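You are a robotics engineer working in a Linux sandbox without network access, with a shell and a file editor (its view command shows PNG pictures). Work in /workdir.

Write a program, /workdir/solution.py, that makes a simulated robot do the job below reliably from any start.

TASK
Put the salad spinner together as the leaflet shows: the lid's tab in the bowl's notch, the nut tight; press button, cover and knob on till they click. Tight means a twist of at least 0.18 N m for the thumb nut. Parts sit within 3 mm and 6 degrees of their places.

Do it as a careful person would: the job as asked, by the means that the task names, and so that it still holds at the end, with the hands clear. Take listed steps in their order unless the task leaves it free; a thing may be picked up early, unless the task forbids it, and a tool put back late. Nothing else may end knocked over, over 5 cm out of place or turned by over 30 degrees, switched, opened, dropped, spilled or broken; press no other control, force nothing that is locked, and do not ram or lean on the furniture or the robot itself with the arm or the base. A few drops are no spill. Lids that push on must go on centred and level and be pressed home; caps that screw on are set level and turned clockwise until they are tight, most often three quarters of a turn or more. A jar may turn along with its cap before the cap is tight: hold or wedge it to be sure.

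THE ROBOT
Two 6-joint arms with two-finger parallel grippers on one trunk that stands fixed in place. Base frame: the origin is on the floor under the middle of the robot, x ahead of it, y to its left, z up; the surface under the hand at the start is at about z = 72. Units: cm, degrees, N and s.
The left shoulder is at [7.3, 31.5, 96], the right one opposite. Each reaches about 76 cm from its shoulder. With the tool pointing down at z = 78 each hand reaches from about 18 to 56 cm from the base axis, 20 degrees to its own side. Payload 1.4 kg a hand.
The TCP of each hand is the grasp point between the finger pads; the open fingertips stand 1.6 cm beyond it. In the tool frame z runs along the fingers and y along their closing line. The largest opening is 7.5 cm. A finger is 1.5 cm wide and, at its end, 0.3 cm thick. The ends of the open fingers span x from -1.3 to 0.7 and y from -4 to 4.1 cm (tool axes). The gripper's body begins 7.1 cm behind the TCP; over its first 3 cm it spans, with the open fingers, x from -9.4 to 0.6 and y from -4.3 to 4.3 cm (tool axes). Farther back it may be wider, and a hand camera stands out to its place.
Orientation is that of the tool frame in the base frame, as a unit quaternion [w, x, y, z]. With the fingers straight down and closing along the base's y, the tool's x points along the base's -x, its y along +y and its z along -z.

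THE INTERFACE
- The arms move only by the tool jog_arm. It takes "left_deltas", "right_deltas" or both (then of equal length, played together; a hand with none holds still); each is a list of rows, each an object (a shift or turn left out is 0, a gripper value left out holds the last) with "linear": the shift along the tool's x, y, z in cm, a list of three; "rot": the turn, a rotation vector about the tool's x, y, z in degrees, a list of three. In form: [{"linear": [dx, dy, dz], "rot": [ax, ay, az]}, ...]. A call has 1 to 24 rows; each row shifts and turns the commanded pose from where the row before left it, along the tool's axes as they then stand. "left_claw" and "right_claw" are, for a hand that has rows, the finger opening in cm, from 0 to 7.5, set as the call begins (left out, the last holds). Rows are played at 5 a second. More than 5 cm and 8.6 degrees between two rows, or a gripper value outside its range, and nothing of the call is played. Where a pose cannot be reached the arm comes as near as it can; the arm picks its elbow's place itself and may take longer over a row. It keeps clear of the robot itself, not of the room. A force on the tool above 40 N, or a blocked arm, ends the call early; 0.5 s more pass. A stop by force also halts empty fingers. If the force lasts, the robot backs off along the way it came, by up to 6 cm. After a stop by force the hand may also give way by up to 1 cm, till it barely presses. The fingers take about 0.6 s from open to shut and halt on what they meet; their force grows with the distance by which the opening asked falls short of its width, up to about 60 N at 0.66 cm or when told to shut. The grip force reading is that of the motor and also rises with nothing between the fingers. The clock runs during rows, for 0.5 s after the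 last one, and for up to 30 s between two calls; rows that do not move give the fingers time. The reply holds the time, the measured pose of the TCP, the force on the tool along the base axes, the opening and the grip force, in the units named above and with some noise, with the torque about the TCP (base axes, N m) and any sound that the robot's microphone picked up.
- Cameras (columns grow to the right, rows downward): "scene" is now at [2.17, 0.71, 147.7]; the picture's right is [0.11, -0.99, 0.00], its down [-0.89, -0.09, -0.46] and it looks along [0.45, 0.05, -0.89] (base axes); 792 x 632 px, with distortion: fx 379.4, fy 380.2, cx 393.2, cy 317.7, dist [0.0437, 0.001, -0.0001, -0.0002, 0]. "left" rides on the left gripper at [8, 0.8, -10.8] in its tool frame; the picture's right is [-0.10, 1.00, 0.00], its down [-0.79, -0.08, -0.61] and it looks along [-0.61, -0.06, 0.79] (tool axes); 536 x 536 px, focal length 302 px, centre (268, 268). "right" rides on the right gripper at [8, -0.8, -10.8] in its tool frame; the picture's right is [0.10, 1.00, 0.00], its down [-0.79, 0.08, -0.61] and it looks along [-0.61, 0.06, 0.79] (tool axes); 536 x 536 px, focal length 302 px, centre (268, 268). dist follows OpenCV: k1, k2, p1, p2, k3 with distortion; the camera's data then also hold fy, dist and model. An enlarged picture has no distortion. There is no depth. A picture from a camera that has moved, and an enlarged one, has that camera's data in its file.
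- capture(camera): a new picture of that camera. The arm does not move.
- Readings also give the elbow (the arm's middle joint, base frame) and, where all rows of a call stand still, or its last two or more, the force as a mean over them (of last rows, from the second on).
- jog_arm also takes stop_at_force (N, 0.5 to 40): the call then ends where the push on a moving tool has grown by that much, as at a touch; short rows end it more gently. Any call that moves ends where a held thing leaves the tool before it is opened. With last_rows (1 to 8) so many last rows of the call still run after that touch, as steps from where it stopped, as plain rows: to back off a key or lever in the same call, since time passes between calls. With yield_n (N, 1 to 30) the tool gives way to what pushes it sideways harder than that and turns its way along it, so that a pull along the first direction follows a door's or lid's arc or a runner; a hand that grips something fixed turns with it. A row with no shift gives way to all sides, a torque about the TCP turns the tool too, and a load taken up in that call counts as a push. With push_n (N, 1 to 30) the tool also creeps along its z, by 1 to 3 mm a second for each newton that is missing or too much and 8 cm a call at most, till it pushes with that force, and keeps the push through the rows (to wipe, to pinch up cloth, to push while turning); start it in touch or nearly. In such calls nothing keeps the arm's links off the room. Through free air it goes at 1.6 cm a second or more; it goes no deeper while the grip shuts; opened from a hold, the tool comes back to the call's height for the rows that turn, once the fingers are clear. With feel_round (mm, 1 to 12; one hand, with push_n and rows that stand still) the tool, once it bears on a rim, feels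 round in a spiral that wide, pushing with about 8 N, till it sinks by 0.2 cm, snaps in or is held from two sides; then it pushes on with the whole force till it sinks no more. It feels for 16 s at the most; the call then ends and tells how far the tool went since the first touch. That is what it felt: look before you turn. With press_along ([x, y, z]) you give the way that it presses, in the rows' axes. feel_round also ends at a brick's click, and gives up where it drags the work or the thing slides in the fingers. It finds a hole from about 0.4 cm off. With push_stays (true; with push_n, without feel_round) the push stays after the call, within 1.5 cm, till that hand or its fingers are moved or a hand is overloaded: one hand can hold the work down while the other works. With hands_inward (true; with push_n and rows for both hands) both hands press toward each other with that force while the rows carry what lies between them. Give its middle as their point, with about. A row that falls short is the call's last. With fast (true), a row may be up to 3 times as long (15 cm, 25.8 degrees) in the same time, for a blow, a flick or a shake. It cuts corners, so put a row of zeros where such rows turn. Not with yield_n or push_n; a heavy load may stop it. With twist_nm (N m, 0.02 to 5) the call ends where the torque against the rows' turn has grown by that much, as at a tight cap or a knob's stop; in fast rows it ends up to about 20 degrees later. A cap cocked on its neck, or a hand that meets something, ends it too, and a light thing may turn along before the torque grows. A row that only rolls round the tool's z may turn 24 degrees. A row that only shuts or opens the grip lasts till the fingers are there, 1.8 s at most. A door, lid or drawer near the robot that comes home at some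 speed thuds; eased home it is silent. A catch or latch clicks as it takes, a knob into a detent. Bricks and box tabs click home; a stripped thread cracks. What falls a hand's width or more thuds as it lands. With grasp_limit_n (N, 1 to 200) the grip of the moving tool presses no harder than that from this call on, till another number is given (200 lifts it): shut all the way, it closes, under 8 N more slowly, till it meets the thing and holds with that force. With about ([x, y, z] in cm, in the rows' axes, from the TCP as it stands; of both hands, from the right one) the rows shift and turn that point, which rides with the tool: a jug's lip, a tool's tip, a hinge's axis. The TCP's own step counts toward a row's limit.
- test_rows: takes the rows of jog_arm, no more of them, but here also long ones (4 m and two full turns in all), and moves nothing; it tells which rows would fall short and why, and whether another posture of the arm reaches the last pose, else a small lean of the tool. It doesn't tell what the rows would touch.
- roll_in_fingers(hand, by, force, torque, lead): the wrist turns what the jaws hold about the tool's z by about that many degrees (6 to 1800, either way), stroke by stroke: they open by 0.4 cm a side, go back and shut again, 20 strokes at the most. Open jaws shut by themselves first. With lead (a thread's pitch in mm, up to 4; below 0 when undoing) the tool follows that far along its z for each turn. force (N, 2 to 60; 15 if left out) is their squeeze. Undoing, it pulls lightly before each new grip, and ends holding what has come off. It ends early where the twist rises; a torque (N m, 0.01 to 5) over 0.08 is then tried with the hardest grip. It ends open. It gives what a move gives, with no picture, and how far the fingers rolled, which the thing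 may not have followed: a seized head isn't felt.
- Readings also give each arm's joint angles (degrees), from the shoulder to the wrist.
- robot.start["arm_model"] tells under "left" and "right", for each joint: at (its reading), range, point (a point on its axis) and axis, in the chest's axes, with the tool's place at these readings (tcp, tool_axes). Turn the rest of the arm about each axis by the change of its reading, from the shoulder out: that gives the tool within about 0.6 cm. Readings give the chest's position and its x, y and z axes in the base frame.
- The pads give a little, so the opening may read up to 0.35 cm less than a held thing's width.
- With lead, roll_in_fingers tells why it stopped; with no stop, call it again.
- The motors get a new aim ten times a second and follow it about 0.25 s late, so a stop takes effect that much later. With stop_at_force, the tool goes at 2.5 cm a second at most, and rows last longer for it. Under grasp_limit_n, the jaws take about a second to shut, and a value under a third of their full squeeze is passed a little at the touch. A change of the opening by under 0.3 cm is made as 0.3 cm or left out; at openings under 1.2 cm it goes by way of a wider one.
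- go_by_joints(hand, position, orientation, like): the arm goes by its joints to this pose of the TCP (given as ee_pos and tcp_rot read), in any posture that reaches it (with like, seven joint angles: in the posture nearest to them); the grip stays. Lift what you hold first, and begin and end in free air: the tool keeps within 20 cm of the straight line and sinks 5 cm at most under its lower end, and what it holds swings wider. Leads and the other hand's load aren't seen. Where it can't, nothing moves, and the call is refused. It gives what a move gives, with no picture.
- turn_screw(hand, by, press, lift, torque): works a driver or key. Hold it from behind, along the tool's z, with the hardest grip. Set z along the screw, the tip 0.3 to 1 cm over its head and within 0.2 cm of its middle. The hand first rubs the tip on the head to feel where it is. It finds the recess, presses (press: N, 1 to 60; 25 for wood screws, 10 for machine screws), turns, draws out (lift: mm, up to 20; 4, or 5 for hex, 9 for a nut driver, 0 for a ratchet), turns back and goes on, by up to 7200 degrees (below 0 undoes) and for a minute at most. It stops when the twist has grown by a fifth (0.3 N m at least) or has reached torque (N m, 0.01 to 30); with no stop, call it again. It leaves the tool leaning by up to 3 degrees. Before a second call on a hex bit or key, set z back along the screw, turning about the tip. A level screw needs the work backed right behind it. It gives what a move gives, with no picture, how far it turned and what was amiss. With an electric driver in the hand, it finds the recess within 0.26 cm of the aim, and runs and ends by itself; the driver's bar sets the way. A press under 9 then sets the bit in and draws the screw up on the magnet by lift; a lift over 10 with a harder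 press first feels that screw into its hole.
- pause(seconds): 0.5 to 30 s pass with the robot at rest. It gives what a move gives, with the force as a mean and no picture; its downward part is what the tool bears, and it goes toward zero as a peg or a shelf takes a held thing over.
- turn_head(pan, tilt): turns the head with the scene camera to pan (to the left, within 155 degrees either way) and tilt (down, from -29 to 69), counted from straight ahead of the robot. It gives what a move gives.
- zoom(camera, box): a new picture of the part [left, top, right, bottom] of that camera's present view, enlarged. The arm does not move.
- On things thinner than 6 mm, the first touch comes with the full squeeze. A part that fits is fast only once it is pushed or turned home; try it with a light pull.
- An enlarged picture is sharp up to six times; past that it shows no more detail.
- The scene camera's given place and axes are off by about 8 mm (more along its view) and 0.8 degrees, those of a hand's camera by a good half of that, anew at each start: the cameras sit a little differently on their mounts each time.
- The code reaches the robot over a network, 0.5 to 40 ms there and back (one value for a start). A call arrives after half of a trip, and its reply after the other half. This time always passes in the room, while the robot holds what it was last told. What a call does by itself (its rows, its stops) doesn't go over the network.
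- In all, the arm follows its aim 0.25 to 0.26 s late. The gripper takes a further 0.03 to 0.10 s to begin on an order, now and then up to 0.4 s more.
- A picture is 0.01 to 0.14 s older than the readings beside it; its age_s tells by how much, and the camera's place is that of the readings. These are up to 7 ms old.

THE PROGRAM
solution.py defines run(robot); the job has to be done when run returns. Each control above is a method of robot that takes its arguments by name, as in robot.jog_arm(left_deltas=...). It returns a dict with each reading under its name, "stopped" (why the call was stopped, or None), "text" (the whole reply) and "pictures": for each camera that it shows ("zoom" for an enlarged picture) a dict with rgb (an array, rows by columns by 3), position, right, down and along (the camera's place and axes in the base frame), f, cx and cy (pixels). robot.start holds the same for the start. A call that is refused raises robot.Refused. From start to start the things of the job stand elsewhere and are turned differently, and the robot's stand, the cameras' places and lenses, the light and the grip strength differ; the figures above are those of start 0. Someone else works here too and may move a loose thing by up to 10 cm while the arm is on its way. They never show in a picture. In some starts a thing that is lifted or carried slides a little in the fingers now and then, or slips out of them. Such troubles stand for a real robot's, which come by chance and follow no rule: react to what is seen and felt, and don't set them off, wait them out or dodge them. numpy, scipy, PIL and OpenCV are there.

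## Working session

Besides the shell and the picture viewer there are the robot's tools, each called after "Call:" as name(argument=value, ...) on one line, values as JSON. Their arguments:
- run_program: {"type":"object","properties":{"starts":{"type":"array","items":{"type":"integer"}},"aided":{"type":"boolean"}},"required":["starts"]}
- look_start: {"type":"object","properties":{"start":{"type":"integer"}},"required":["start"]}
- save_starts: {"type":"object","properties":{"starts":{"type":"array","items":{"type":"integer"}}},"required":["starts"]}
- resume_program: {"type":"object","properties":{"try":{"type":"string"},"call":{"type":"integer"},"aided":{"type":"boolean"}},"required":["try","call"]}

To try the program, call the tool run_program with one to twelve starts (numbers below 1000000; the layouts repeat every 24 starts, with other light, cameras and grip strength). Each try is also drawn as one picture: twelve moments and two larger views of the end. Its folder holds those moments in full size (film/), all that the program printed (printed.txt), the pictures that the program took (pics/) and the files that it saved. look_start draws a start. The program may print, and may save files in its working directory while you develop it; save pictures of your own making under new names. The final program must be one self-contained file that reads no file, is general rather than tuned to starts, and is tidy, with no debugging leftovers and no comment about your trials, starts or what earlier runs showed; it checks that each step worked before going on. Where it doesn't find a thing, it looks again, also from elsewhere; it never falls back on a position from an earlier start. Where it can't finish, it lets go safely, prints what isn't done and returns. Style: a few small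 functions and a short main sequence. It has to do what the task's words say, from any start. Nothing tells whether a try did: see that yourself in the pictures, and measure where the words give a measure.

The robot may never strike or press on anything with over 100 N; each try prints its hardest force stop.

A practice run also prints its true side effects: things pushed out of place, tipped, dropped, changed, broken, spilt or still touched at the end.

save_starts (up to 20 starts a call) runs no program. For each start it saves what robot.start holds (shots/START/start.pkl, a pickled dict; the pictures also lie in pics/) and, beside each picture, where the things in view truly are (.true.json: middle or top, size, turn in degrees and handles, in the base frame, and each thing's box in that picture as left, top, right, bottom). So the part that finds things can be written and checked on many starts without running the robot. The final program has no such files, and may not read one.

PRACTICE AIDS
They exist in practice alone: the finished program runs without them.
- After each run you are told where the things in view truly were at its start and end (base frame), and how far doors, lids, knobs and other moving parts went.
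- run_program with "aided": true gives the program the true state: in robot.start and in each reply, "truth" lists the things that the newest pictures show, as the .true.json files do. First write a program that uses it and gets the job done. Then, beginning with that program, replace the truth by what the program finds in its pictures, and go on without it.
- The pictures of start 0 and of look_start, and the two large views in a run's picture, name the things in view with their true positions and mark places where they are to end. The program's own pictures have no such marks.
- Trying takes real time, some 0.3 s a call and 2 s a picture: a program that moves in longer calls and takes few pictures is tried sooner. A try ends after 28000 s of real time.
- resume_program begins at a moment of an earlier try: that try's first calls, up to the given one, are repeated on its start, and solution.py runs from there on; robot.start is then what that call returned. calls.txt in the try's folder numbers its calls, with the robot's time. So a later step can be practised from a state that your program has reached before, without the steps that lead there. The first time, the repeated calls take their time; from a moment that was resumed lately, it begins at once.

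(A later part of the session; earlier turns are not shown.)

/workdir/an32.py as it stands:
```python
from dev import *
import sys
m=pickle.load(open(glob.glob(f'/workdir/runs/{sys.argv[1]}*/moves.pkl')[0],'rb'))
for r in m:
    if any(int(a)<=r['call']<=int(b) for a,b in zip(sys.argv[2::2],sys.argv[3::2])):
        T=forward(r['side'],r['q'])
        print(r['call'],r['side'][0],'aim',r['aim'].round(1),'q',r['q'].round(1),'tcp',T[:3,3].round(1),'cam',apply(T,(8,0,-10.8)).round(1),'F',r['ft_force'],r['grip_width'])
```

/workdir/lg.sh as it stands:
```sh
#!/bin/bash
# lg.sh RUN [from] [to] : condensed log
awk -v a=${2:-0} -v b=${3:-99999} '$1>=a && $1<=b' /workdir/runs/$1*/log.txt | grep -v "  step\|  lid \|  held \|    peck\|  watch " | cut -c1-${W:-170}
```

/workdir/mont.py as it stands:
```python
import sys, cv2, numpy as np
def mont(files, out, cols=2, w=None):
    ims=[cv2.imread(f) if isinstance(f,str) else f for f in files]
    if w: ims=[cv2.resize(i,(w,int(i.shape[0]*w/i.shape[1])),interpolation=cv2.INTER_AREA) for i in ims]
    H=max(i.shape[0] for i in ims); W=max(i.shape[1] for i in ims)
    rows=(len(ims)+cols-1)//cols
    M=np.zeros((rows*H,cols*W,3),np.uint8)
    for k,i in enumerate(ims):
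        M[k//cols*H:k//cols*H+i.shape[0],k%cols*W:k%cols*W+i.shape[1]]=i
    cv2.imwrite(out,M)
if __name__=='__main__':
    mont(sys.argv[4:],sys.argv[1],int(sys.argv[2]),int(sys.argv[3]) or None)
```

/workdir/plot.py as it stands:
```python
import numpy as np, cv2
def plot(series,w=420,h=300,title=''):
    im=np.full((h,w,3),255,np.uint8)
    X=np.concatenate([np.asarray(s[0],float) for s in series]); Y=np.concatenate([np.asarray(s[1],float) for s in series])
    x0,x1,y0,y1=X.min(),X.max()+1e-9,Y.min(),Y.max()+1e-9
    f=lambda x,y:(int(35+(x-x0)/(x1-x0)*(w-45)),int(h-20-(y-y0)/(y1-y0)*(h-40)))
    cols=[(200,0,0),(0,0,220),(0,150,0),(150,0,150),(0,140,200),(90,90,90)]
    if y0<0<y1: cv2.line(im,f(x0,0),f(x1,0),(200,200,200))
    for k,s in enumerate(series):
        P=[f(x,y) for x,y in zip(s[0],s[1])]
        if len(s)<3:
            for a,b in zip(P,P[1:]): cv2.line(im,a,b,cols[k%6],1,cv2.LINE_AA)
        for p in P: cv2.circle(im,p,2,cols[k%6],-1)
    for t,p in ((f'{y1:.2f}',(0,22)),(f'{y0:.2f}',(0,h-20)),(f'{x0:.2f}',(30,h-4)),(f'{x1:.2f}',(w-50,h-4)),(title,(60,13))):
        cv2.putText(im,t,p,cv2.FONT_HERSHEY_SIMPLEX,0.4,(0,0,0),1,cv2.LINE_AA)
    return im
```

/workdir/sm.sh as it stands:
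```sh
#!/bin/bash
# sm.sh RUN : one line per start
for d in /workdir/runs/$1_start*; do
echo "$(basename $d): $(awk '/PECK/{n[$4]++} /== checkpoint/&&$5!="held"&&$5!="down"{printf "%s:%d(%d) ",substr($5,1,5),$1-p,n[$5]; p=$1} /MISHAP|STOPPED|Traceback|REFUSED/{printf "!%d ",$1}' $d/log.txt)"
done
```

Call:
run_program(starts=[24,26,27,41,42,43,44,45,46,47,60,54])

```text
start 24: the program ran to its end; ended at 1426 s after 1180 calls; force stops 0; side effects: none; picture: runs/052_start24/film.png
truly, at the start (base frame, cm): spinner basket middle [58.3, -13.8, 76.5], turned -86.0 degrees; drive plate middle [57.7, -37.7, 75.2], turned 83.0 degrees; spinner lid middle [56.3, 30.5, 76.0], turned -94.0 degrees; bearing bush middle [38.3, 24.3, 73.5], turned 130.0 degrees; small gear middle [44.7, 45.8, 73.6], turned -143.0 degrees; large gear middle [38.6, 40.0, 74.6], turned -15.0 degrees; crank arm middle [37.7, -18.5, 73.8], turned -67.0 degrees; brake button middle [31.4, 53.2, 73.2], turned 22.0 degrees; gear cover middle [39.3, 8.0, 73.6], turned -76.0 degrees; thumb nut middle [41.1, -39.5, 73.5], turned -150.0 degrees; crank knob middle [57.4, 45.3, 74.0], turned 139.0 degrees; spinner bowl middle [55.0, 8.0, 76.9], turned -90.0 degrees; right drying board middle [54.5, -24.1, 72.4], turned -86.0 degrees; left drying board middle [52.4, 35.8, 72.4], turned -94.0 degrees
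truly, at the end (base frame, cm): spinner basket middle [55.0, 7.6, 76.6], turned -63.0 degrees; spinner lid middle [54.7, 7.7, 84.4], turned -86.0 degrees; bearing bush middle [55.0, 7.7, 82.3], turned 61.0 degrees; small gear middle [55.0, 7.6, 83.9], turned -139.0 degrees; large gear middle [55.2, 4.2, 84.8], turned -91.0 degrees; crank arm middle [55.2, 1.6, 87.0], turned -92.0 degrees; brake button middle [54.5, 13.7, 83.5], turned 20.0 degrees; gear cover middle [55.1, 5.6, 83.8], turned -86.0 degrees; thumb nut middle [55.2, 4.2, 87.3], turned -121.0 degrees; crank knob middle [55.1, -1.3, 88.3], turned -8.0 degrees
bush: the lid is out of sight; trying again
cover: it is not where it was; trying again
nut: the lid is out of sight; trying again
The spinner is together.
real time 1825 s, cpu 182 s, calls 1180

start 26: the program ran to its end; ended at 361 s after 346 calls; force stops 0; side effects: none; picture: runs/052_start26/film.png
truly, at the start (base frame, cm): spinner basket middle [55.1, -19.4, 76.5], turned -89.0 degrees; drive plate middle [60.6, -42.6, 75.2], turned -135.0 degrees; spinner lid middle [58.4, 26.7, 76.0], turned -87.0 degrees; bearing bush middle [38.3, 30.0, 73.1], turned -29.0 degrees; small gear middle [38.5, 20.0, 73.3], turned -87.0 degrees; large gear middle [37.1, 45.7, 74.3], turned 8.0 degrees; crank arm middle [40.4, -25.5, 74.1], turned 146.0 degrees; brake button middle [43.8, 44.2, 74.0], turned -34.0 degrees; gear cover middle [35.9, 7.0, 73.6], turned 134.0 degrees; thumb nut middle [37.4, -43.0, 73.5], turned -26.0 degrees; crank knob middle [51.5, 39.9, 74.0], turned 47.0 degrees; left drying board middle [53.8, 31.5, 72.4], turned -87.0 degrees; spinner bowl middle [55.0, 3.0, 76.9], turned -90.0 degrees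; right drying board middle [50.8, -29.5, 72.4], turned -89.0 degrees
truly, at the end (base frame, cm): spinner basket middle [54.9, 2.9, 76.6], turned -60.0 degrees; drive plate middle [55.0, 2.9, 82.1], turned -88.0 degrees; spinner lid middle [54.8, 2.9, 84.4], turned -88.0 degrees; bearing bush middle [57.9, 0.2, 83.1], turned 149.0 degrees; small gear middle [38.5, 20.0, 73.3], turned -87.0 degrees; large gear middle [37.1, 45.7, 74.3], turned 8.0 degrees; crank arm middle [40.4, -25.5, 74.1], turned 146.0 degrees; brake button middle [43.8, 44.2, 74.0], turned -34.0 degrees; gear cover middle [35.9, 7.0, 73.6], turned 134.0 degrees; thumb nut middle [37.4, -43.0, 73.5], turned -26.0 degrees; crank knob middle [51.5, 39.9, 74.0], turned 47.0 degrees
bush: the left arm stopped (left hand): the held thing left the tool; the commanded pose is now the measured one; trying again
Stopped: the bush is out of reach
Not done: bush, small gear, large gear, button, cover, crank, nut, knob, tightening the nut
real time 449 s, cpu 69 s, calls 346

start 27: the program ran to its end; ended at 1407 s after 1118 calls; force stops 0; side effects: none; picture: runs/052_start27/film.png
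truly, at the start (base frame, cm): spinner basket middle [55.9, -24.8, 76.5], turned -88.0 degrees; drive plate middle [58.2, -47.4, 75.2], turned 20.0 degrees; spinner lid middle [56.7, 22.6, 76.0], turned -87.0 degrees; bearing bush middle [46.0, 42.2, 73.5], turned 64.0 degrees; small gear middle [36.2, 34.1, 73.3], turned 135.0 degrees; large gear middle [40.4, 21.7, 74.6], turned 24.0 degrees; crank arm middle [38.6, -36.1, 74.1], turned 81.0 degrees; brake button middle [37.3, 42.1, 73.2], turned 145.0 degrees; gear cover middle [36.8, -2.8, 73.6], turned 122.0 degrees; thumb nut middle [40.3, -52.9, 73.5], turned 15.0 degrees; crank knob middle [57.7, 39.3, 74.0], turned 115.0 degrees; right drying board middle [51.8, -34.9, 72.4], turned -88.0 degrees; left drying board middle [53.1, 28.0, 72.4], turned -81.0 degrees; spinner bowl middle [55.0, -2.0, 76.9], turned -90.0 degrees
truly, at the end (base frame, cm): spinner basket middle [55.0, -2.2, 76.6], turned -59.0 degrees; spinner lid middle [54.8, -2.3, 84.4], turned -90.0 degrees; bearing bush middle [55.0, -2.3, 82.3], turned 4.0 degrees; small gear middle [55.0, -2.2, 83.9], turned 67.0 degrees; large gear middle [55.0, -5.8, 84.8], turned -3.0 degrees; crank arm middle [55.0, -8.4, 87.0], turned -90.0 degrees; brake button middle [55.0, 3.7, 83.5], turned 98.0 degrees; gear cover middle [55.0, -4.4, 83.8], turned -91.0 degrees; thumb nut middle [55.0, -5.8, 87.3], turned 65.0 degrees; crank knob middle [55.0, -11.3, 88.3], turned -44.0 degrees
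The spinner is together.
real time 1748 s, cpu 161 s, calls 1118

start 41: the program ran to its end; ended at 534 s after 482 calls; force stops 0; side effects: none; picture: runs/052_start41/film.png
truly, at the start (base frame, cm): spinner basket middle [55.7, -23.3, 76.5], turned -84.0 degrees; drive plate middle [67.4, -44.3, 75.2], turned 155.0 degrees; spinner lid middle [60.5, 24.1, 76.0], turned -88.0 degrees; bearing bush middle [45.2, 16.2, 73.5], turned -88.0 degrees; small gear middle [49.2, 40.1, 73.6], turned 11.0 degrees; large gear middle [45.5, 27.8, 74.6], turned -60.0 degrees; crank arm middle [38.1, -36.5, 74.1], turned -80.0 degrees; brake button middle [37.1, 31.0, 73.2], turned -144.0 degrees; gear cover middle [35.8, -18.5, 74.3], turned 147.0 degrees; thumb nut middle [39.1, -53.2, 73.3], turned -19.0 degrees; crank knob middle [61.0, 37.1, 74.0], turned 50.0 degrees; right drying board middle [52.4, -33.7, 72.4], turned -84.0 degrees
truly, at the end (base frame, cm): spinner basket middle [57.1, -3.2, 76.6], turned -58.0 degrees; spinner lid middle [56.8, -3.3, 84.4], turned -91.0 degrees; bearing bush middle [57.0, -3.3, 82.3], turned -117.0 degrees; small gear middle [57.0, -3.3, 83.9], turned -64.0 degrees; large gear middle [56.9, -6.8, 84.8], turned -91.0 degrees; crank arm middle [38.1, -36.5, 74.1], turned -80.0 degrees; brake button middle [57.1, 2.7, 83.5], turned -172.0 degrees; gear cover middle [43.4, 26.5, 75.7], turned 178.0 degrees; thumb nut middle [39.1, -53.2, 73.3], turned -19.0 degrees; crank knob middle [61.2, 36.9, 74.0], turned -27.0 degrees
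cover: the left arm stopped in row 13 (left hand): the arm was blocked (hand on something outside); the commanded pose is now the measured one; trying again
Stopped: the cover is out of reach
Not done: cover, crank, nut, knob, tightening the nut
real time 601 s, cpu 90 s, calls 482

start 42: the program ran to its end; ended at 1538 s after 1263 calls; force stops 0; side effects: none; picture: runs/052_start42/film.png
truly, at the start (base frame, cm): spinner basket middle [57.4, -23.4, 76.5], turned -90.0 degrees; drive plate middle [64.6, -43.4, 75.2], turned 97.0 degrees; spinner lid middle [56.8, 20.5, 76.0], turned -90.0 degrees; bearing bush middle [40.7, 17.1, 73.5], turned 160.0 degrees; small gear middle [37.1, 26.0, 73.4], turned -10.0 degrees; large gear middle [41.4, 34.1, 74.6], turned 56.0 degrees; crank arm middle [36.8, -23.2, 73.9], turned 132.0 degrees; brake button middle [36.4, 11.9, 73.2], turned -6.0 degrees; gear cover middle [36.8, -5.5, 73.6], turned 164.0 degrees; thumb nut middle [36.3, -41.0, 72.7], turned -95.0 degrees; crank knob middle [61.2, 35.2, 74.0], turned -76.0 degrees; left drying board middle [52.5, 25.5, 72.4], turned -90.0 degrees; spinner bowl middle [55.0, -2.0, 76.9], turned -90.0 degrees; right drying board middle [52.9, -33.4, 72.4], turned -90.0 degrees
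truly, at the end (base frame, cm): spinner basket middle [54.1, -2.6, 76.6], turned -84.0 degrees; drive plate middle [54.1, -2.5, 82.1], turned 143.0 degrees; spinner lid middle [53.9, -2.5, 84.4], turned -96.0 degrees; bearing bush middle [54.0, -2.5, 82.3], turned 95.0 degrees; small gear middle [54.1, -2.5, 83.9], turned -119.0 degrees; large gear middle [53.6, -6.0, 84.8], turned -14.0 degrees; crank arm middle [52.8, -8.4, 87.0], turned -109.0 degrees; brake button middle [54.7, 3.4, 83.5], turned -10.0 degrees; gear cover middle [53.9, -4.6, 83.8], turned -95.0 degrees; thumb nut middle [53.7, -6.0, 87.3], turned -110.0 degrees; crank knob middle [51.8, -11.2, 88.2], turned -69.0 degrees
The spinner is together.
real time 1920 s, cpu 204 s, calls 1263

start 43: the program ran to its end; ended at 923 s after 817 calls; force stops 0; side effects: none; picture: runs/052_start43/film.png
truly, at the start (base frame, cm): spinner basket middle [59.4, -27.2, 76.5], turned 3.0 degrees; drive plate middle [57.0, -48.0, 75.2], turned -90.0 degrees; spinner lid middle [61.1, 14.9, 76.0], turned 4.0 degrees; bearing bush middle [36.6, 29.0, 73.1], turned -94.0 degrees; small gear middle [38.6, 11.5, 73.6], turned 47.0 degrees; large gear middle [43.3, 24.3, 74.6], turned -138.0 degrees; crank arm middle [40.8, -40.7, 74.1], turned 67.0 degrees; brake button middle [41.4, 37.4, 73.2], turned -48.0 degrees; gear cover middle [36.0, -24.3, 74.2], turned -107.0 degrees; thumb nut middle [37.0, -53.5, 73.3], turned 145.0 degrees; crank knob middle [57.6, 32.2, 74.0], turned 153.0 degrees; right drying board middle [52.5, -38.0, 72.4], turned -90.0 degrees; left drying board middle [52.5, 20.5, 72.4], turned -90.0 degrees
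truly, at the end (base frame, cm): spinner basket middle [54.8, -7.5, 76.6], turned 21.0 degrees; spinner lid middle [54.6, -7.4, 84.4], turned -86.0 degrees; bearing bush middle [54.9, -7.4, 82.3], turned -173.0 degrees; small gear middle [54.9, -7.5, 83.9], turned 35.0 degrees; large gear middle [55.1, -10.9, 84.8], turned -164.0 degrees; crank arm middle [40.8, -40.7, 74.1], turned 67.0 degrees; brake button middle [54.4, -1.4, 83.5], turned 173.0 degrees; gear cover middle [32.6, -0.2, 73.6], turned -134.0 degrees; thumb nut middle [37.0, -53.5, 73.3], turned 145.0 degrees; crank knob middle [57.6, 32.2, 74.0], turned 153.0 degrees
Stopped: no way was found to mount the cover
Not done: cover, crank, nut, knob, tightening the nut
real time 908 s, cpu 136 s, calls 817

start 44: the program ran to its end; ended at 948 s after 852 calls; force stops 0; side effects: none; picture: runs/052_start44/film.png
truly, at the start (base frame, cm): spinner basket middle [63.0, -29.5, 76.5], turned -92.0 degrees; drive plate middle [71.1, -52.3, 75.2], turned 148.0 degrees; spinner lid middle [64.4, 18.4, 76.0], turned -80.0 degrees; bearing bush middle [45.3, 6.5, 72.7], turned -85.0 degrees; small gear middle [49.2, 15.2, 73.6], turned -80.0 degrees; large gear middle [43.0, 20.1, 74.2], turned 89.0 degrees; crank arm middle [42.2, -39.0, 73.9], turned -121.0 degrees; brake button middle [49.8, 31.4, 74.0], turned 135.0 degrees; gear cover middle [42.0, -12.6, 73.6], turned -78.0 degrees; thumb nut middle [41.9, -52.1, 73.2], turned 113.0 degrees; crank knob middle [55.0, 35.3, 74.0], turned 162.0 degrees; right drying board middle [58.0, -39.3, 72.4], turned -92.0 degrees
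truly, at the end (base frame, cm): spinner basket middle [59.8, -7.1, 76.6], turned -70.0 degrees; spinner lid middle [59.7, -7.1, 84.4], turned -87.0 degrees; bearing bush middle [59.9, -7.1, 82.3], turned -117.0 degrees; small gear middle [59.9, -7.1, 83.9], turned -87.0 degrees; large gear middle [60.1, -10.6, 84.8], turned 3.0 degrees; crank arm middle [42.2, -39.0, 73.9], turned -121.0 degrees; brake button middle [59.6, -1.1, 83.5], turned 103.0 degrees; gear cover middle [40.2, -4.3, 73.6], turned -43.0 degrees; thumb nut middle [41.9, -52.1, 73.2], turned 113.0 degrees; crank knob middle [55.0, 35.3, 74.0], turned 162.0 degrees
drive plate: it does not sit right; trying again
Stopped: no way was found to mount the cover
Not done: cover, crank, nut, knob, tightening the nut
real time 906 s, cpu 140 s, calls 852

start 45: the program ran to its end; ended at 1462 s after 1236 calls; force stops 0; side effects: none; picture: runs/052_start45/film.png
truly, at the start (base frame, cm): spinner basket middle [57.8, -15.2, 76.5], turned 10.0 degrees; drive plate middle [55.1, -36.5, 75.2], turned 93.0 degrees; spinner lid middle [61.0, 33.4, 76.0], turned -87.0 degrees; bearing bush middle [44.8, 48.8, 73.5], turned -99.0 degrees; small gear middle [38.3, 31.6, 73.6], turned 27.0 degrees; large gear middle [42.2, 39.6, 74.6], turned -96.0 degrees; crank arm middle [41.1, -42.9, 74.1], turned 6.0 degrees; brake button middle [36.4, 20.8, 73.2], turned -27.0 degrees; gear cover middle [36.0, -5.1, 74.1], turned 56.0 degrees; thumb nut middle [39.6, -36.9, 73.5], turned 141.0 degrees; crank knob middle [58.2, 48.7, 74.0], turned 91.0 degrees; spinner bowl middle [55.0, 8.0, 76.9], turned -90.0 degrees; right drying board middle [51.0, -23.7, 72.4], turned -87.0 degrees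; left drying board middle [53.1, 36.0, 72.4], turned -96.0 degrees
truly, at the end (base frame, cm): spinner basket middle [54.8, 7.8, 76.6], turned 27.0 degrees; spinner lid middle [54.5, 7.7, 84.4], turned -89.0 degrees; bearing bush middle [54.7, 7.8, 82.3], turned -147.0 degrees; small gear middle [54.8, 7.8, 83.9], turned -19.0 degrees; large gear middle [54.8, 4.3, 84.8], turned 172.0 degrees; crank arm middle [54.4, 1.7, 87.0], turned -100.0 degrees; brake button middle [54.6, 13.7, 83.5], turned -28.0 degrees; gear cover middle [54.8, 5.7, 83.8], turned -89.0 degrees; thumb nut middle [54.8, 4.3, 87.3], turned 173.0 degrees; crank knob middle [53.9, -1.1, 88.3], turned 67.0 degrees
The spinner is together.
real time 1878 s, cpu 167 s, calls 1236

start 46: the program ran to its end; ended at 1388 s after 1140 calls; force stops 0; side effects: none; picture: runs/052_start46/film.png
truly, at the start (base frame, cm): spinner basket middle [56.9, -17.5, 76.5], turned -90.0 degrees; drive plate middle [56.9, -37.5, 75.2], turned -90.0 degrees; spinner lid middle [57.6, 24.5, 76.0], turned -89.0 degrees; bearing bush middle [43.8, 45.5, 73.1], turned 41.0 degrees; small gear middle [40.7, 24.4, 73.6], turned 81.0 degrees; large gear middle [39.5, 31.2, 74.6], turned -169.0 degrees; crank arm middle [41.6, -26.6, 74.1], turned -90.0 degrees; brake button middle [43.3, 38.7, 74.0], turned -104.0 degrees; gear cover middle [37.7, -15.7, 74.4], turned -138.0 degrees; thumb nut middle [36.8, -34.0, 73.2], turned 147.0 degrees; left drying board middle [53.3, 29.5, 72.4], turned -89.0 degrees; spinner bowl middle [55.0, 3.0, 76.9], turned -90.0 degrees; right drying board middle [52.4, -27.5, 72.4], turned -90.0 degrees
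truly, at the end (base frame, cm): spinner basket middle [54.7, 2.7, 76.6], turned -65.0 degrees; drive plate middle [54.7, 2.7, 82.2], turned -61.0 degrees; spinner lid middle [54.4, 2.7, 84.4], turned -91.0 degrees; bearing bush middle [54.6, 2.7, 82.3], turned -153.0 degrees; small gear middle [54.7, 2.7, 83.9], turned 38.0 degrees; large gear middle [54.6, -0.7, 84.8], turned 172.0 degrees; crank arm middle [54.3, -3.3, 87.0], turned -98.0 degrees; brake button middle [54.7, 8.7, 83.5], turned -150.0 degrees; gear cover middle [54.6, 0.7, 83.8], turned -90.0 degrees; thumb nut middle [54.6, -0.7, 87.3], turned 180.0 degrees; crank knob middle [53.9, -6.2, 88.3], turned -174.0 degrees
The spinner is together.
real time 1729 s, cpu 165 s, calls 1140

start 47: the program ran to its end; ended at 129 s after 131 calls; force stops 0; side effects: none; picture: runs/052_start47/film.png
truly, at the start (base frame, cm): spinner basket middle [56.1, -18.6, 76.5], turned -89.0 degrees; drive plate middle [60.9, -41.1, 75.2], turned -176.0 degrees; spinner lid middle [56.7, 26.2, 76.0], turned -101.0 degrees; bearing bush middle [35.6, 21.7, 73.1], turned 179.0 degrees; small gear middle [43.5, 26.6, 73.6], turned -52.0 degrees; large gear middle [38.2, 38.6, 74.3], turned 143.0 degrees; crank arm middle [40.3, -33.0, 74.1], turned 44.0 degrees; brake button middle [47.7, 41.0, 74.0], turned -3.0 degrees; gear cover middle [38.7, 2.5, 73.6], turned 74.0 degrees; thumb nut middle [37.7, -42.3, 73.5], turned 153.0 degrees; crank knob middle [55.3, 44.5, 74.0], turned 7.0 degrees; right drying board middle [51.8, -28.7, 72.4], turned -89.0 degrees; left drying board middle [53.4, 31.9, 72.4], turned -101.0 degrees
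truly, at the end (base frame, cm): spinner basket middle [54.9, 3.0, 76.6], turned -59.0 degrees; drive plate middle [60.9, -41.1, 75.2], turned -176.0 degrees; spinner lid middle [56.7, 26.2, 76.0], turned -101.0 degrees; bearing bush middle [35.6, 21.7, 73.1], turned 179.0 degrees; small gear middle [43.5, 26.6, 73.6], turned -52.0 degrees; large gear middle [38.2, 38.6, 74.3], turned 143.0 degrees; crank arm middle [40.3, -33.0, 74.1], turned 44.0 degrees; brake button middle [47.7, 41.0, 74.0], turned -3.0 degrees; gear cover middle [38.7, 2.5, 73.6], turned 74.0 degrees; thumb nut middle [37.7, -42.3, 73.5], turned 153.0 degrees; crank knob middle [55.3, 44.5, 74.0], turned 7.0 degrees
basket: it does not sit right; trying again
Stopped: the basket is out of reach
Not done: basket, drive plate, lid, bush, small gear, large gear, button, cover, crank, nut, knob, tightening the nut
real time 235 s, cpu 39 s, calls 131

start 60: the program ran to its end; ended at 1425 s after 1122 calls; force stops 0; side effects: none; picture: runs/052_start60/film.png
truly, at the start (base frame, cm): spinner basket middle [57.0, -13.0, 76.5], turned -90.0 degrees; drive plate middle [60.1, -34.6, 75.2], turned -13.0 degrees; spinner lid middle [58.5, 32.8, 76.0], turned -86.0 degrees; bearing bush middle [38.4, 27.6, 72.8], turned -114.0 degrees; small gear middle [41.7, 54.3, 73.2], turned 0.0 degrees; large gear middle [49.3, 47.9, 74.6], turned -3.0 degrees; crank arm middle [41.8, -41.1, 74.1], turned 80.0 degrees; brake button middle [43.4, 33.7, 74.0], turned 166.0 degrees; gear cover middle [36.0, 5.4, 73.6], turned 72.0 degrees; thumb nut middle [38.8, -29.6, 73.5], turned -36.0 degrees; crank knob middle [55.8, 51.0, 74.0], turned 43.0 degrees; right drying board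 middle [52.5, -23.0, 72.4], turned -90.0 degrees
truly, at the end (base frame, cm): spinner basket middle [54.5, 7.7, 76.6], turned -147.0 degrees; spinner lid middle [54.4, 7.7, 84.4], turned -87.0 degrees; bearing bush middle [54.6, 7.8, 82.3], turned -175.0 degrees; small gear middle [54.5, 7.7, 83.9], turned 127.0 degrees; large gear middle [54.9, 4.3, 84.8], turned -37.0 degrees; crank arm middle [57.1, 2.9, 87.0], turned -33.0 degrees; brake button middle [54.4, 13.7, 83.5], turned 153.0 degrees; gear cover middle [54.7, 5.7, 83.8], turned -87.0 degrees; thumb nut middle [54.8, 4.3, 87.3], turned -23.0 degrees; crank knob middle [59.5, 1.3, 88.3], turned 100.0 degrees
drive plate: it is not where it was; trying again
The spinner is together.
real time 1838 s, cpu 169 s, calls 1122

start 54: the program ran to its end; ended at 1546 s after 1323 calls; force stops 0; side effects: none; picture: runs/052_start54/film.png
truly, at the start (base frame, cm): spinner basket middle [57.4, -24.0, 76.5], turned -87.0 degrees; drive plate middle [58.6, -45.8, 75.2], turned -112.0 degrees; spinner lid middle [56.8, 20.5, 76.0], turned -90.0 degrees; bearing bush middle [42.6, 14.8, 73.5], turned -133.0 degrees; small gear middle [45.0, 41.7, 73.3], turned -172.0 degrees; large gear middle [36.2, 31.1, 74.3], turned -15.0 degrees; crank arm middle [41.3, -38.0, 74.1], turned -18.0 degrees; brake button middle [45.5, 36.1, 74.0], turned 99.0 degrees; gear cover middle [35.8, -20.0, 74.2], turned -34.0 degrees; thumb nut middle [37.1, -44.8, 72.7], turned 158.0 degrees; crank knob middle [50.5, 33.6, 74.0], turned 77.0 degrees; left drying board middle [52.5, 25.5, 72.4], turned -90.0 degrees; spinner bowl middle [55.0, -2.0, 76.9], turned -90.0 degrees; right drying board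 middle [53.5, -34.2, 72.4], turned -87.0 degrees
truly, at the end (base frame, cm): spinner basket middle [57.6, -3.4, 76.6], turned -44.0 degrees; drive plate middle [57.6, -3.4, 82.1], turned -36.0 degrees; spinner lid middle [57.3, -3.4, 84.4], turned -68.0 degrees; bearing bush middle [57.5, -3.4, 82.3], turned 176.0 degrees; small gear middle [57.6, -3.4, 83.9], turned 152.0 degrees; large gear middle [58.8, -6.6, 84.8], turned -76.0 degrees; crank arm middle [59.4, -9.1, 87.0], turned -77.0 degrees; brake button middle [55.3, 2.2, 83.5], turned 79.0 degrees; gear cover middle [58.2, -5.3, 83.8], turned -68.0 degrees; thumb nut middle [58.8, -6.6, 87.3], turned -173.0 degrees; crank knob middle [60.0, -11.9, 88.3], turned -81.0 degrees
large gear: the lid is out of sight; trying again
button: it is not where it was; trying again
The spinner is together.
real time 1972 s, cpu 197 s, calls 1323
```

```bash
cd /workdir
./sm.sh 052 | cut -c1-260; for s in 43 44 41 54; do echo == $s; grep "plan cover\|track" runs/052_start$s/log.txt | awk '/track/{gsub(/[\[\]]/," "); if ($6*$6+$7*$7>0.09 || $11*$11>4) print; next} {print}' | cut -c1-200; done
```

```text
052_start24: surve:63(0) baske:84(3) drive:53(2) lid:101(4) !344 bush:109(3) small:47(1) large:58(2) butto:49(1) !572 cover:99(4) crank:69(2) !776 nut:49(1) tight:306(0) knob:93(1) 
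052_start26: surve:66(0) baske:76(3) drive:47(2) lid:80(4) !333 !346 
052_start27: surve:69(0) baske:50(2) drive:50(2) lid:73(4) bush:58(2) small:82(1) large:58(2) butto:52(1) cover:82(4) crank:88(2) nut:46(1) tight:325(0) knob:85(1) 
052_start41: surve:65(0) baske:50(2) drive:56(2) lid:49(2) bush:53(2) small:50(1) large:55(2) butto:49(1) !474 !482 
052_start42: surve:67(0) baske:77(4) drive:51(2) lid:85(3) bush:52(2) small:94(1) large:109(4) butto:49(1) cover:168(6) crank:93(2) nut:47(1) tight:281(0) knob:90(1) 
052_start43: surve:81(0) baske:49(2) drive:50(2) lid:50(2) bush:92(2) small:65(1) large:76(3) butto:57(1) !817 
052_start44: surve:71(0) baske:48(2) !189 drive:131(5) lid:54(2) bush:70(3) small:46(1) large:72(3) butto:50(1) !852 
052_start45: surve:64(0) baske:57(2) drive:50(2) lid:127(5) bush:56(2) small:60(2) large:47(2) butto:48(1) cover:164(7) crank:88(2) nut:48(1) tight:338(0) knob:89(1) 
052_start46: surve:65(0) baske:63(4) drive:51(2) lid:56(2) bush:54(2) small:50(1) large:89(4) butto:51(1) cover:134(5) crank:54(2) nut:86(1) tight:295(0) knob:92(1) 
052_start47: surve:67(0) !127 !131 
052_start54: surve:64(0) baske:50(2) drive:55(2) lid:55(2) bush:54(2) small:57(2) !567 large:324(13) !669 butto:61(1) cover:121(4) crank:59(2) nut:46(1) tight:290(0) knob:87(1) 
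052_start60: surve:63(0) baske:48(2) !117 drive:72(2) lid:50(2) bush:56(2) small:86(1) large:54(2) butto:47(1) cover:110(6) crank:93(2) nut:46(1) tight:305(0) knob:92(1) 
== 43
 181  193   track drive plate 0.81  -0.23 -0.08  0.01  0.08  0.02 -0.07 
 464  510   track lid 0.85  -0.06 -0.17 -0.    0.13 -0.11  2.16 
 523  571   plan cover right to (31.50 -14.00 72.80 t0.0 y-150.0) cost 9.11 q [ 23.43  33.65  28.92 -60.8  -11.89  47.74] [ 32.23  45.58   7.29 -39.93  -0.65  -3.34] grip [-0.45  0.    2.88]
 560  618   plan cover right to (30.00 -26.00 72.80 t0.0 y-165.0) cost 8.50 q [ 32.06  46.02   7.59 -40.66  -0.69  -3.38] [ 12.26  36.15  25.49 -48.71  -1.52   1.54] grip [-0.45  0.    2.88]
 596  661   plan cover right to (33.00 -14.00 72.80 t0.0 y-150.0) cost 8.50 q [ 12.47  28.36  37.18 -62.49  -1.02   1.83] [ 31.16  38.8   16.74 -52.59  -0.96  -2.31] grip [-0.2   0.    2.94]
 633  704   plan cover right to (30.00 -26.00 72.80 t0.0 y-165.0) cost 8.50 q [ 31.14  39.31  16.99 -53.34  -1.02  -2.73] [ 11.94  27.62  37.06 -61.73  -0.96   1.91] grip [-0.2   0.    2.94]
 671  748   plan cover right to (33.00 -14.00 72.80 t0.0 y-150.0) cost 8.50 q [ 13.34  28.54  36.85 -62.39  -1.02   0.78] [ 31.16  38.8   16.74 -52.59  -0.96  -2.31] grip [-0.2   0.    2.94]
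 709  792   plan cover right to (30.00 -26.00 72.80 t0.0 y-165.0) cost 8.50 q [ 30.39  39.41  16.81 -53.26  -1.03  -1.14] [ 11.94  27.62  37.06 -61.73  -0.96   1.91] grip [-0.2   0.    2.94]
 747  835   plan cover right to (30.00 -15.50 72.80 t0.0 y-150.0) cost 8.50 q [ 12.    28.75  36.47 -62.22  -1.03   2.29] [ 31.57  33.48  26.56 -57.09  -0.96  -2.72] grip [-0.2   0.    2.94]
 785  878   plan cover right to (33.00 -1.00 72.80 t0.0 y-135.0) cost 8.50 q [ 31.69  34.31  26.33 -57.62  -1.04  -2.73] [ 46.87  53.89 -12.13 -38.81  -0.96  -3.02] grip [-0.2   0.    2.94]
== 44
 190  189   track basket 0.45   0.34  0.13  0.34 -0.02  0.31 -0.   
 191  189   track basket 0.38  -3.05  0.56  5.18  0.06  0.02 -0.   
 251  248   track drive plate 0.77   0.06 -0.07 -0.15  0.05 -0.11  0.22 
 545  556   plan cover left to (34.50 2.00 72.80 t0.0 y-45.0) cost 8.92 q [-45.24  65.89 -32.57 -53.95 -16.75 -28.44] [-41.16  34.92  27.77 -87.04  -2.65  -2.48] grip [-0.55  0.    2.85]
 587  611   plan cover left to (39.00 -10.00 72.80 t0.0 y-45.0) cost 8.50 q [-42.05  36.04  27.   -87.43  -0.97   0.55] [-47.88  55.11 -11.49 -67.92   0.7    3.34] grip [-0.55  0.    2.85]
 626  660   plan cover left to (34.50 2.00 72.80 t0.0 y-45.0) cost 8.51 q [-48.11  56.49 -13.22 -67.47   1.8    5.35] [-41.16  34.92  27.77 -87.04  -2.65  -2.48] grip [-0.55  0.    2.85]
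 666  711   plan cover left to (39.00 -10.00 72.80 t0.0 y-45.0) cost 8.50 q [-42.04  35.9   27.27 -87.55  -1.3    0.  ] [-47.88  55.11 -11.49 -67.92   0.7    3.34] grip [-0.55  0.    2.85]
 705  760   plan cover left to (34.50 11.00 72.80 t0.0 y-30.0) cost 8.51 q [-48.07  56.26 -12.76 -67.73   1.68   5.14] [-31.62  26.93  42.64 -93.9    0.07   2.25] grip [-0.55  0.    2.85]
 743  809   plan cover left to (39.00 -4.00 72.80 t0.0 y-45.0) cost 8.51 q [-32.44  32.61  29.48 -76.29   0.54   4.94] [-42.93  53.73 -11.74 -56.37  -1.68  -0.98] grip [-0.3   0.    2.92]
 780  854   plan cover left to (34.50 11.00 72.80 t0.0 y-30.0) cost 8.50 q [-43.29  47.91   3.83 -76.12  -0.62   1.13] [-31.62  26.93  42.64 -93.9    0.07   2.25] grip [-0.55  0.    2.85]
 818  902   plan cover left to (39.00 -4.00 72.80 t0.0 y-45.0) cost 8.51 q [-32.36  32.11  30.4  -76.74   0.52   5.  ] [-42.93  53.73 -11.74 -56.37  -1.68  -0.98] grip [-0.3   0.    2.92]
== 41
 172  174   track drive plate 0.83  -0.01  0.02  0.    0.01  0.04  0.04 
 430  452   plan cover right to (33.00 27.10 77.15 t90.0 y-90.0) cost 7.76 q [  5.5   59.05  -7.2  -26.3   21.1  -32.06] [ 58.76  59.05 -16.93 -87.69  22.9   20.87] grip [-1.08  0.    2.47]
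 467  504   plan cover left home cost 5.24 q [-34.49  43.33  21.31 -42.78  28.1  -46.17] [-24.37  59.01 -33.74 -58.29 -46.68 -44.4 ] grip [-0.84  0.    2.93]
 478  531   track lid 0.61   1.69 -1.28  0.56 -0.05  0.68 -4.08 
== 54
 170  173   track drive plate 0.80  -0.    0.05  0.01  0.04  0.04  0.05 
 584  549   track lid 0.46   2.11 -1.    0.56 -0.04  0.16 24.22 
 585  549   track lid 0.56   1.85 -1.    0.93  0.15  0.58 24.26 
 660  626   track lid 0.78   0.65 -0.09  0.17  0.06  0.14  0.05 
 723  694   plan cover left to (34.50 0.50 72.80 t0.0 y-45.0) cost 4.98 q [-63.5   60.45 -15.59 -82.49  23.46  18.83] [ -43.86   32.75   39.3  -109.85   -0.09   -2.42] grip [-0.77  0.    2.73]
 760  742   plan cover left home cost 3.93 q [ -44.35   35.03   46.37 -129.24    1.1    -1.37] [-27.08  61.89 -39.67 -63.61 -27.51 -28.18] grip [-0.87  0.    3.09]
1227 1416   track lid 0.81  -0.3  -0.17 -0.01  0.01 -0.07 -2.75 
```

```bash
cd /workdir && python - <<'E'
from dev import *
K={**pickle.load(open('v/keep0.pkl','rb')),**pickle.load(open('v/keep12.pkl','rb'))}
print([(k,K[k,'bowl'][0][:2,3].round(0).tolist()) for k in range(24)])
E
grep -h "find bowl" runs/052_start44/log.txt runs/052_start41/log.txt| cut -c1-150; echo 47; grep -v "  step\|  peck\| watch" runs/052_start47/log.txt | tail -12 | cut -c1-170; echo 26;  grep -v "  step\|  peck\| watch" runs/052_start26/log.txt | tail -12 | cut -c1-170; echo 60; grep "  crank \|INSPECT crank\|INSPECT large\|checkpoint tight\|checkpoint nut" runs/052_start60/log.txt | cut -c1-150
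```

```text
[(0, [54.0, 9.0]), (1, [54.0, 3.0]), (2, [55.0, 4.0]), (3, [55.0, -1.0]), (4, [55.0, -7.0]), (5, [55.0, 3.0]), (6, [54.0, -1.0]), (7, [54.0, -12.0]), (8, [55.0, -12.0]), (9, [55.0, 9.0]), (10, [55.0, -2.0]), (11, [55.0, -3.0]), (12, [56.0, 8.0]), (13, [54.0, -1.0]), (14, [54.0, -12.0]), (15, [55.0, -12.0]), (16, [54.0, 3.0]), (17, [54.0, -2.0]), (18, [54.0, -2.0]), (19, [54.0, -7.0]), (20, [60.0, -7.0]), (21, [55.0, 10.0]), (22, [55.0, 3.0]), (23, [55.0, 3.0])]
  15    9   find bowl [59.09 -6.96 76.97] 0.75 (58.94 -7.16 72.00 t0.0 y-90.4)
  14    9   find bowl [55.27 -1.52 76.97] 0.80 (55.06 -1.47 72.00 t0.0 y-89.8)
47
 112  109   align [-0.38 -0.08 -0.7  -1.1   0.99 -0.49]
 114  110   align [-0.08  0.12  0.08 -0.61 -0.27 -0.87]
 117  112   PECK basket 1.90 to [-0.29  0.16  1.37 -0.49  0.04 -0.97]
 119  113   down [-0.18  0.16  0.71 -0.5   0.08 -1.01]
 119  113 == checkpoint down basket real 210 cpu 32
 127  125   INSPECT basket 0.55 (51.50 2.58 75.29 t2.7 y30.9) [2.1  2.31 2.65] yaw 0.32
 127  125   MISHAP basket it does not sit right
 128  125   track bowl 0.79 [ 0.05 -0.09 -0.19  0.01 -0.39 -0.  ]
 128  125   mark (53.63 2.77 72.08 t0.1 y-88.2)
 129  125   refind basket 0.58 (51.82 2.64 74.91 t2.2 y31.6)
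 131  125   find basket [57.  3. 76.] 0.85 (53.57 2.82 72.95 t0.0 y0.9)
 131  125   STOPPED the basket is out of reach
26
 323  331   at grip [-0.09  0.05 -0.08  0.74  0.26  0.75]
 325  335   gripped 3.06 want 3.20 [-0.28  0.04 -0.2   0.69  0.74  0.84]
 328  337   held 0.70 [-0.12  0.03  0.27 -0.04  0.26 -0.  ] opening 3.06
 328  337 == checkpoint held bush real 419 cpu 63
 331  342   lid 0.77 [-0.08 -0.02 -0.11 -0.13 -0.02 -0.33]
 333  344    REPLY go_by_joints ['stopped (left hand): the held thing left the tool; the commanded pose is now the measured one']
 333  344   MISHAP bush the left arm stopped (left hand): the held thing left the tool; the commanded pose is now the measured one
 341  356   track lid 0.81 [ 0.   -0.   -0.    0.15  0.13  0.06]
 342  356   refind bush 0.26 (54.30 0.83 85.67 t2.5 y-41.5)
 344  356   find bush [66.3 61.8 73.2] 0.42 (66.41 63.38 70.71 t50.4 y0.1)
 345  356   find bush [65.4  0.9 73.2] 0.69 (57.28 0.16 82.08 t9.3 y2.3)
 346  356   STOPPED the bush is out of reach
60
 426  469   INSPECT large gear 0.81 (55.86 4.23 83.18 t0.2 y-87.0) [0.08 0.02 0.07] yaw -0.05
 676  731   INSPECT crank 0.84 (55.94 3.99 86.51 t17.8 y-87.1) [0.02 0.08 0.81] yaw 0.37
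 680  740   crank 0.91 (55.98 3.95 86.49 t18.0 y-87.0) [ 0.08  0.73 17.96]
 725  794 == checkpoint nut real 831 cpu 130
 726  794   crank 0.85 (55.95 3.98 86.25 t13.7 y-87.7) [ 0.07  0.49 13.68]
1021 1292   crank 0.77 (55.83 3.94 85.82 t0.1 y-33.0) [0.04 0.06 0.17]
1030 1315 == checkpoint tight real 1760 cpu 153
1031 1315   crank 0.78 (55.83 3.94 85.82 t0.2 y-33.1) [0.05 0.06 0.21]
1069 1362   crank 0.78 (55.82 3.94 85.83 t0.2 y-33.0) [0.04 0.07 0.1 ]
```

```bash
cd /workdir && W=150 ./lg.sh 052_start54 330 590 | grep "PECK\|MISHAP\|plan\|INSPECT\|REPLY" ; echo 24; awk '($1>=342 && $1<=344) || ($1>=772 && $1<=776)' runs/052_start24/log.txt | grep -v "  step\|  peck" | cut -c1-150; echo 41; W=170 ./lg.sh 052_start41 466 482; python an32.py 052_start41 468 475
```

```text
 332  338   INSPECT small gear 0.78 (54.24 -2.38 83.16 t0.1 y-59.5) [0.05 0.01 0.12] yaw -0.08
 337  347   plan large gear right home cost 2.57 q [ 62.71  74.53 -39.76 -86.46  13.57  30.36] [ 29.84  34.1   11.4  -96.72 -10.52  -7.08] grip [-0.84
 382  400   PECK large gear 4.63 to [-0.01  0.02  4.56  0.42 -0.66 12.44]
 398  411   PECK large gear 4.63 to [ 0.12 -0.04  4.6   1.01 -3.34 -0.46]
 418  423   PECK large gear 4.63 to [ 0.05  0.04  4.69 -1.97 -2.4  -2.05]
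 434  434   PECK large gear 4.63 to [ 0.03  0.05  4.65 -2.54 -2.83 -6.26]
 452  447   PECK large gear 4.63 to [-0.03  0.09  4.69 -2.9  -4.88  0.87]
 472  460   PECK large gear 4.63 to [ 0.17 -0.05  4.59  1.29 -5.36 -6.57]
 480  464   PECK large gear 4.63 to [-0.26  0.13  4.05 -3.22 -2.42 -0.43]
 495  472   PECK large gear 1.10 to [-0.49  0.16  0.45 -2.56 -0.16 -4.08]
 519  486   PECK large gear 1.10 to [-0.51  0.14  0.45 -1.11 -0.42 -0.26]
 552  508   PECK large gear 1.10 to [-0.21  0.01  1.21 -4.07 -1.26 -1.63]
 567  521   MISHAP large gear the lid is out of sight
 586  549   plan large gear right home cost 2.75 q [ 65.91  75.68 -42.99 -84.39  -1.18  18.19] [ 22.03  41.48  -5.18 -81.91  12.81  15.03] grip [-0.23
24
 342  327   lid 0.57 [ 0.11 -0.05 -0.21  0.03 -0.05  0.07]
 342  327   held 0.68 [ 0.    0.   -0.    0.   -0.02  0.  ] opening 3.08
 342  327   align [-0.19  0.06  0.62 -0.41 -0.37 -0.61]
 344  328   lid 0.36 [ 0.19  0.43 -0.64 -1.22  1.61 -0.54]
 344  328   MISHAP bush the lid is out of sight
 776  780   lid 0.36 [ 0.52 -0.12  0.63 -0.47  0.08 -0.81]
 776  780   MISHAP nut the lid is out of sight
41
 466  504   refind cover 0.87 (33.32 27.45 76.48 t89.9 y-89.6)
 467  504   plan cover left home cost 5.24 q [-34.49  43.33  21.31 -42.78  28.1  -46.17] [-24.37  59.01 -33.74 -58.29 -46.68 -44.4 ] grip [-0.84  0.    2.93]
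 472  516   sight cover 0.90 (33.36 27.44 76.43 t91.1 y89.4) [  0.15   0.09  -0.33   0.6  179.74   1.57]
 474  521    REPLY jog_arm ['the left forearm leant on something, up to 14 N', 'stopped in row 13 (left hand): the arm was blocked (hand on something outside); the comman
 474  521   MISHAP cover the left arm stopped in row 13 (left hand): the arm was blocked (hand on something outside); the commanded pose is now the measured one
 478  531   track lid 0.61 [ 1.69 -1.28  0.56 -0.05  0.68 -4.08]
 479  531   refind cover 0.06 (33.83 24.89 80.19 t94.0 y92.6)
 481  531   find cover [43.5 27.3 74.5] 0.82 (43.34 28.55 75.78 t90.0 y178.1)
 482  531   STOPPED the cover is out of reach
468 l aim [50.3 -0.9  1.  -8.7  0.9 -0.8] q [50.1 -0.3  0.8 -9.4  1.4 -0.1] tcp [ 22.2  50.  103.8] cam [ 16.3  42.5 113.2] F [0.9, -0.2, 0.3] 7.51
469 l aim [-34.4  33.4  19.2 -30.   28.1 -46.2] q [-22.2  20.6  11.1 -14.6  23.8 -38.8] tcp [33.3 28.8 93.4] cam [ 31.1  30.  106.6] F [0.3, -0.8, 0.9] 7.51
470 l aim [-34.4  33.4  19.2 -30.   28.1 -46.2] q [-34.5  32.4  19.  -28.   27.3 -45.1] tcp [32.5 24.4 85.1] cam [32.3 24.6 98.5] F [0.2, 0.8, 1.4] 7.51
471 l aim [-34.4  35.4  20.7 -33.4  28.1 -46.2] q [-34.5  34.3  20.5 -32.2  27.4 -45.2] tcp [32.6 24.4 83.3] cam [32.2 24.8 96.7] F [0.0, -0.6, 0.8] 7.51
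473 l aim [-34.4  35.4  20.7 -33.4  28.1 -46.2] q [-34.4  34.4  20.5 -32.7  27.4 -45.2] tcp [32.7 24.3 83.2] cam [32.2 24.7 96.6] F [-0.6, 0.2, 1.4] 7.51
474 l aim [ -33.9  114.8  -41.5   -4.9   28.7 -113.3] q [-33.6  71.5 -22.3  -1.5  34.2 -84.1] tcp [41.1 22.2 77.5] cam [49.1 17.5 87.2] F [4.1, -2.9, 5.3] 7.49
475 l aim [ 48.6   0.1  -0.1 -11.1  -0.2  -0.9] q [  5.   22.7  -6.3 -12.5  18.6 -45.5] tcp [38.  41.1 97.3] cam [ 33.   42.7 109.7] F [3.5, 0.6, 1.5] 7.51
```

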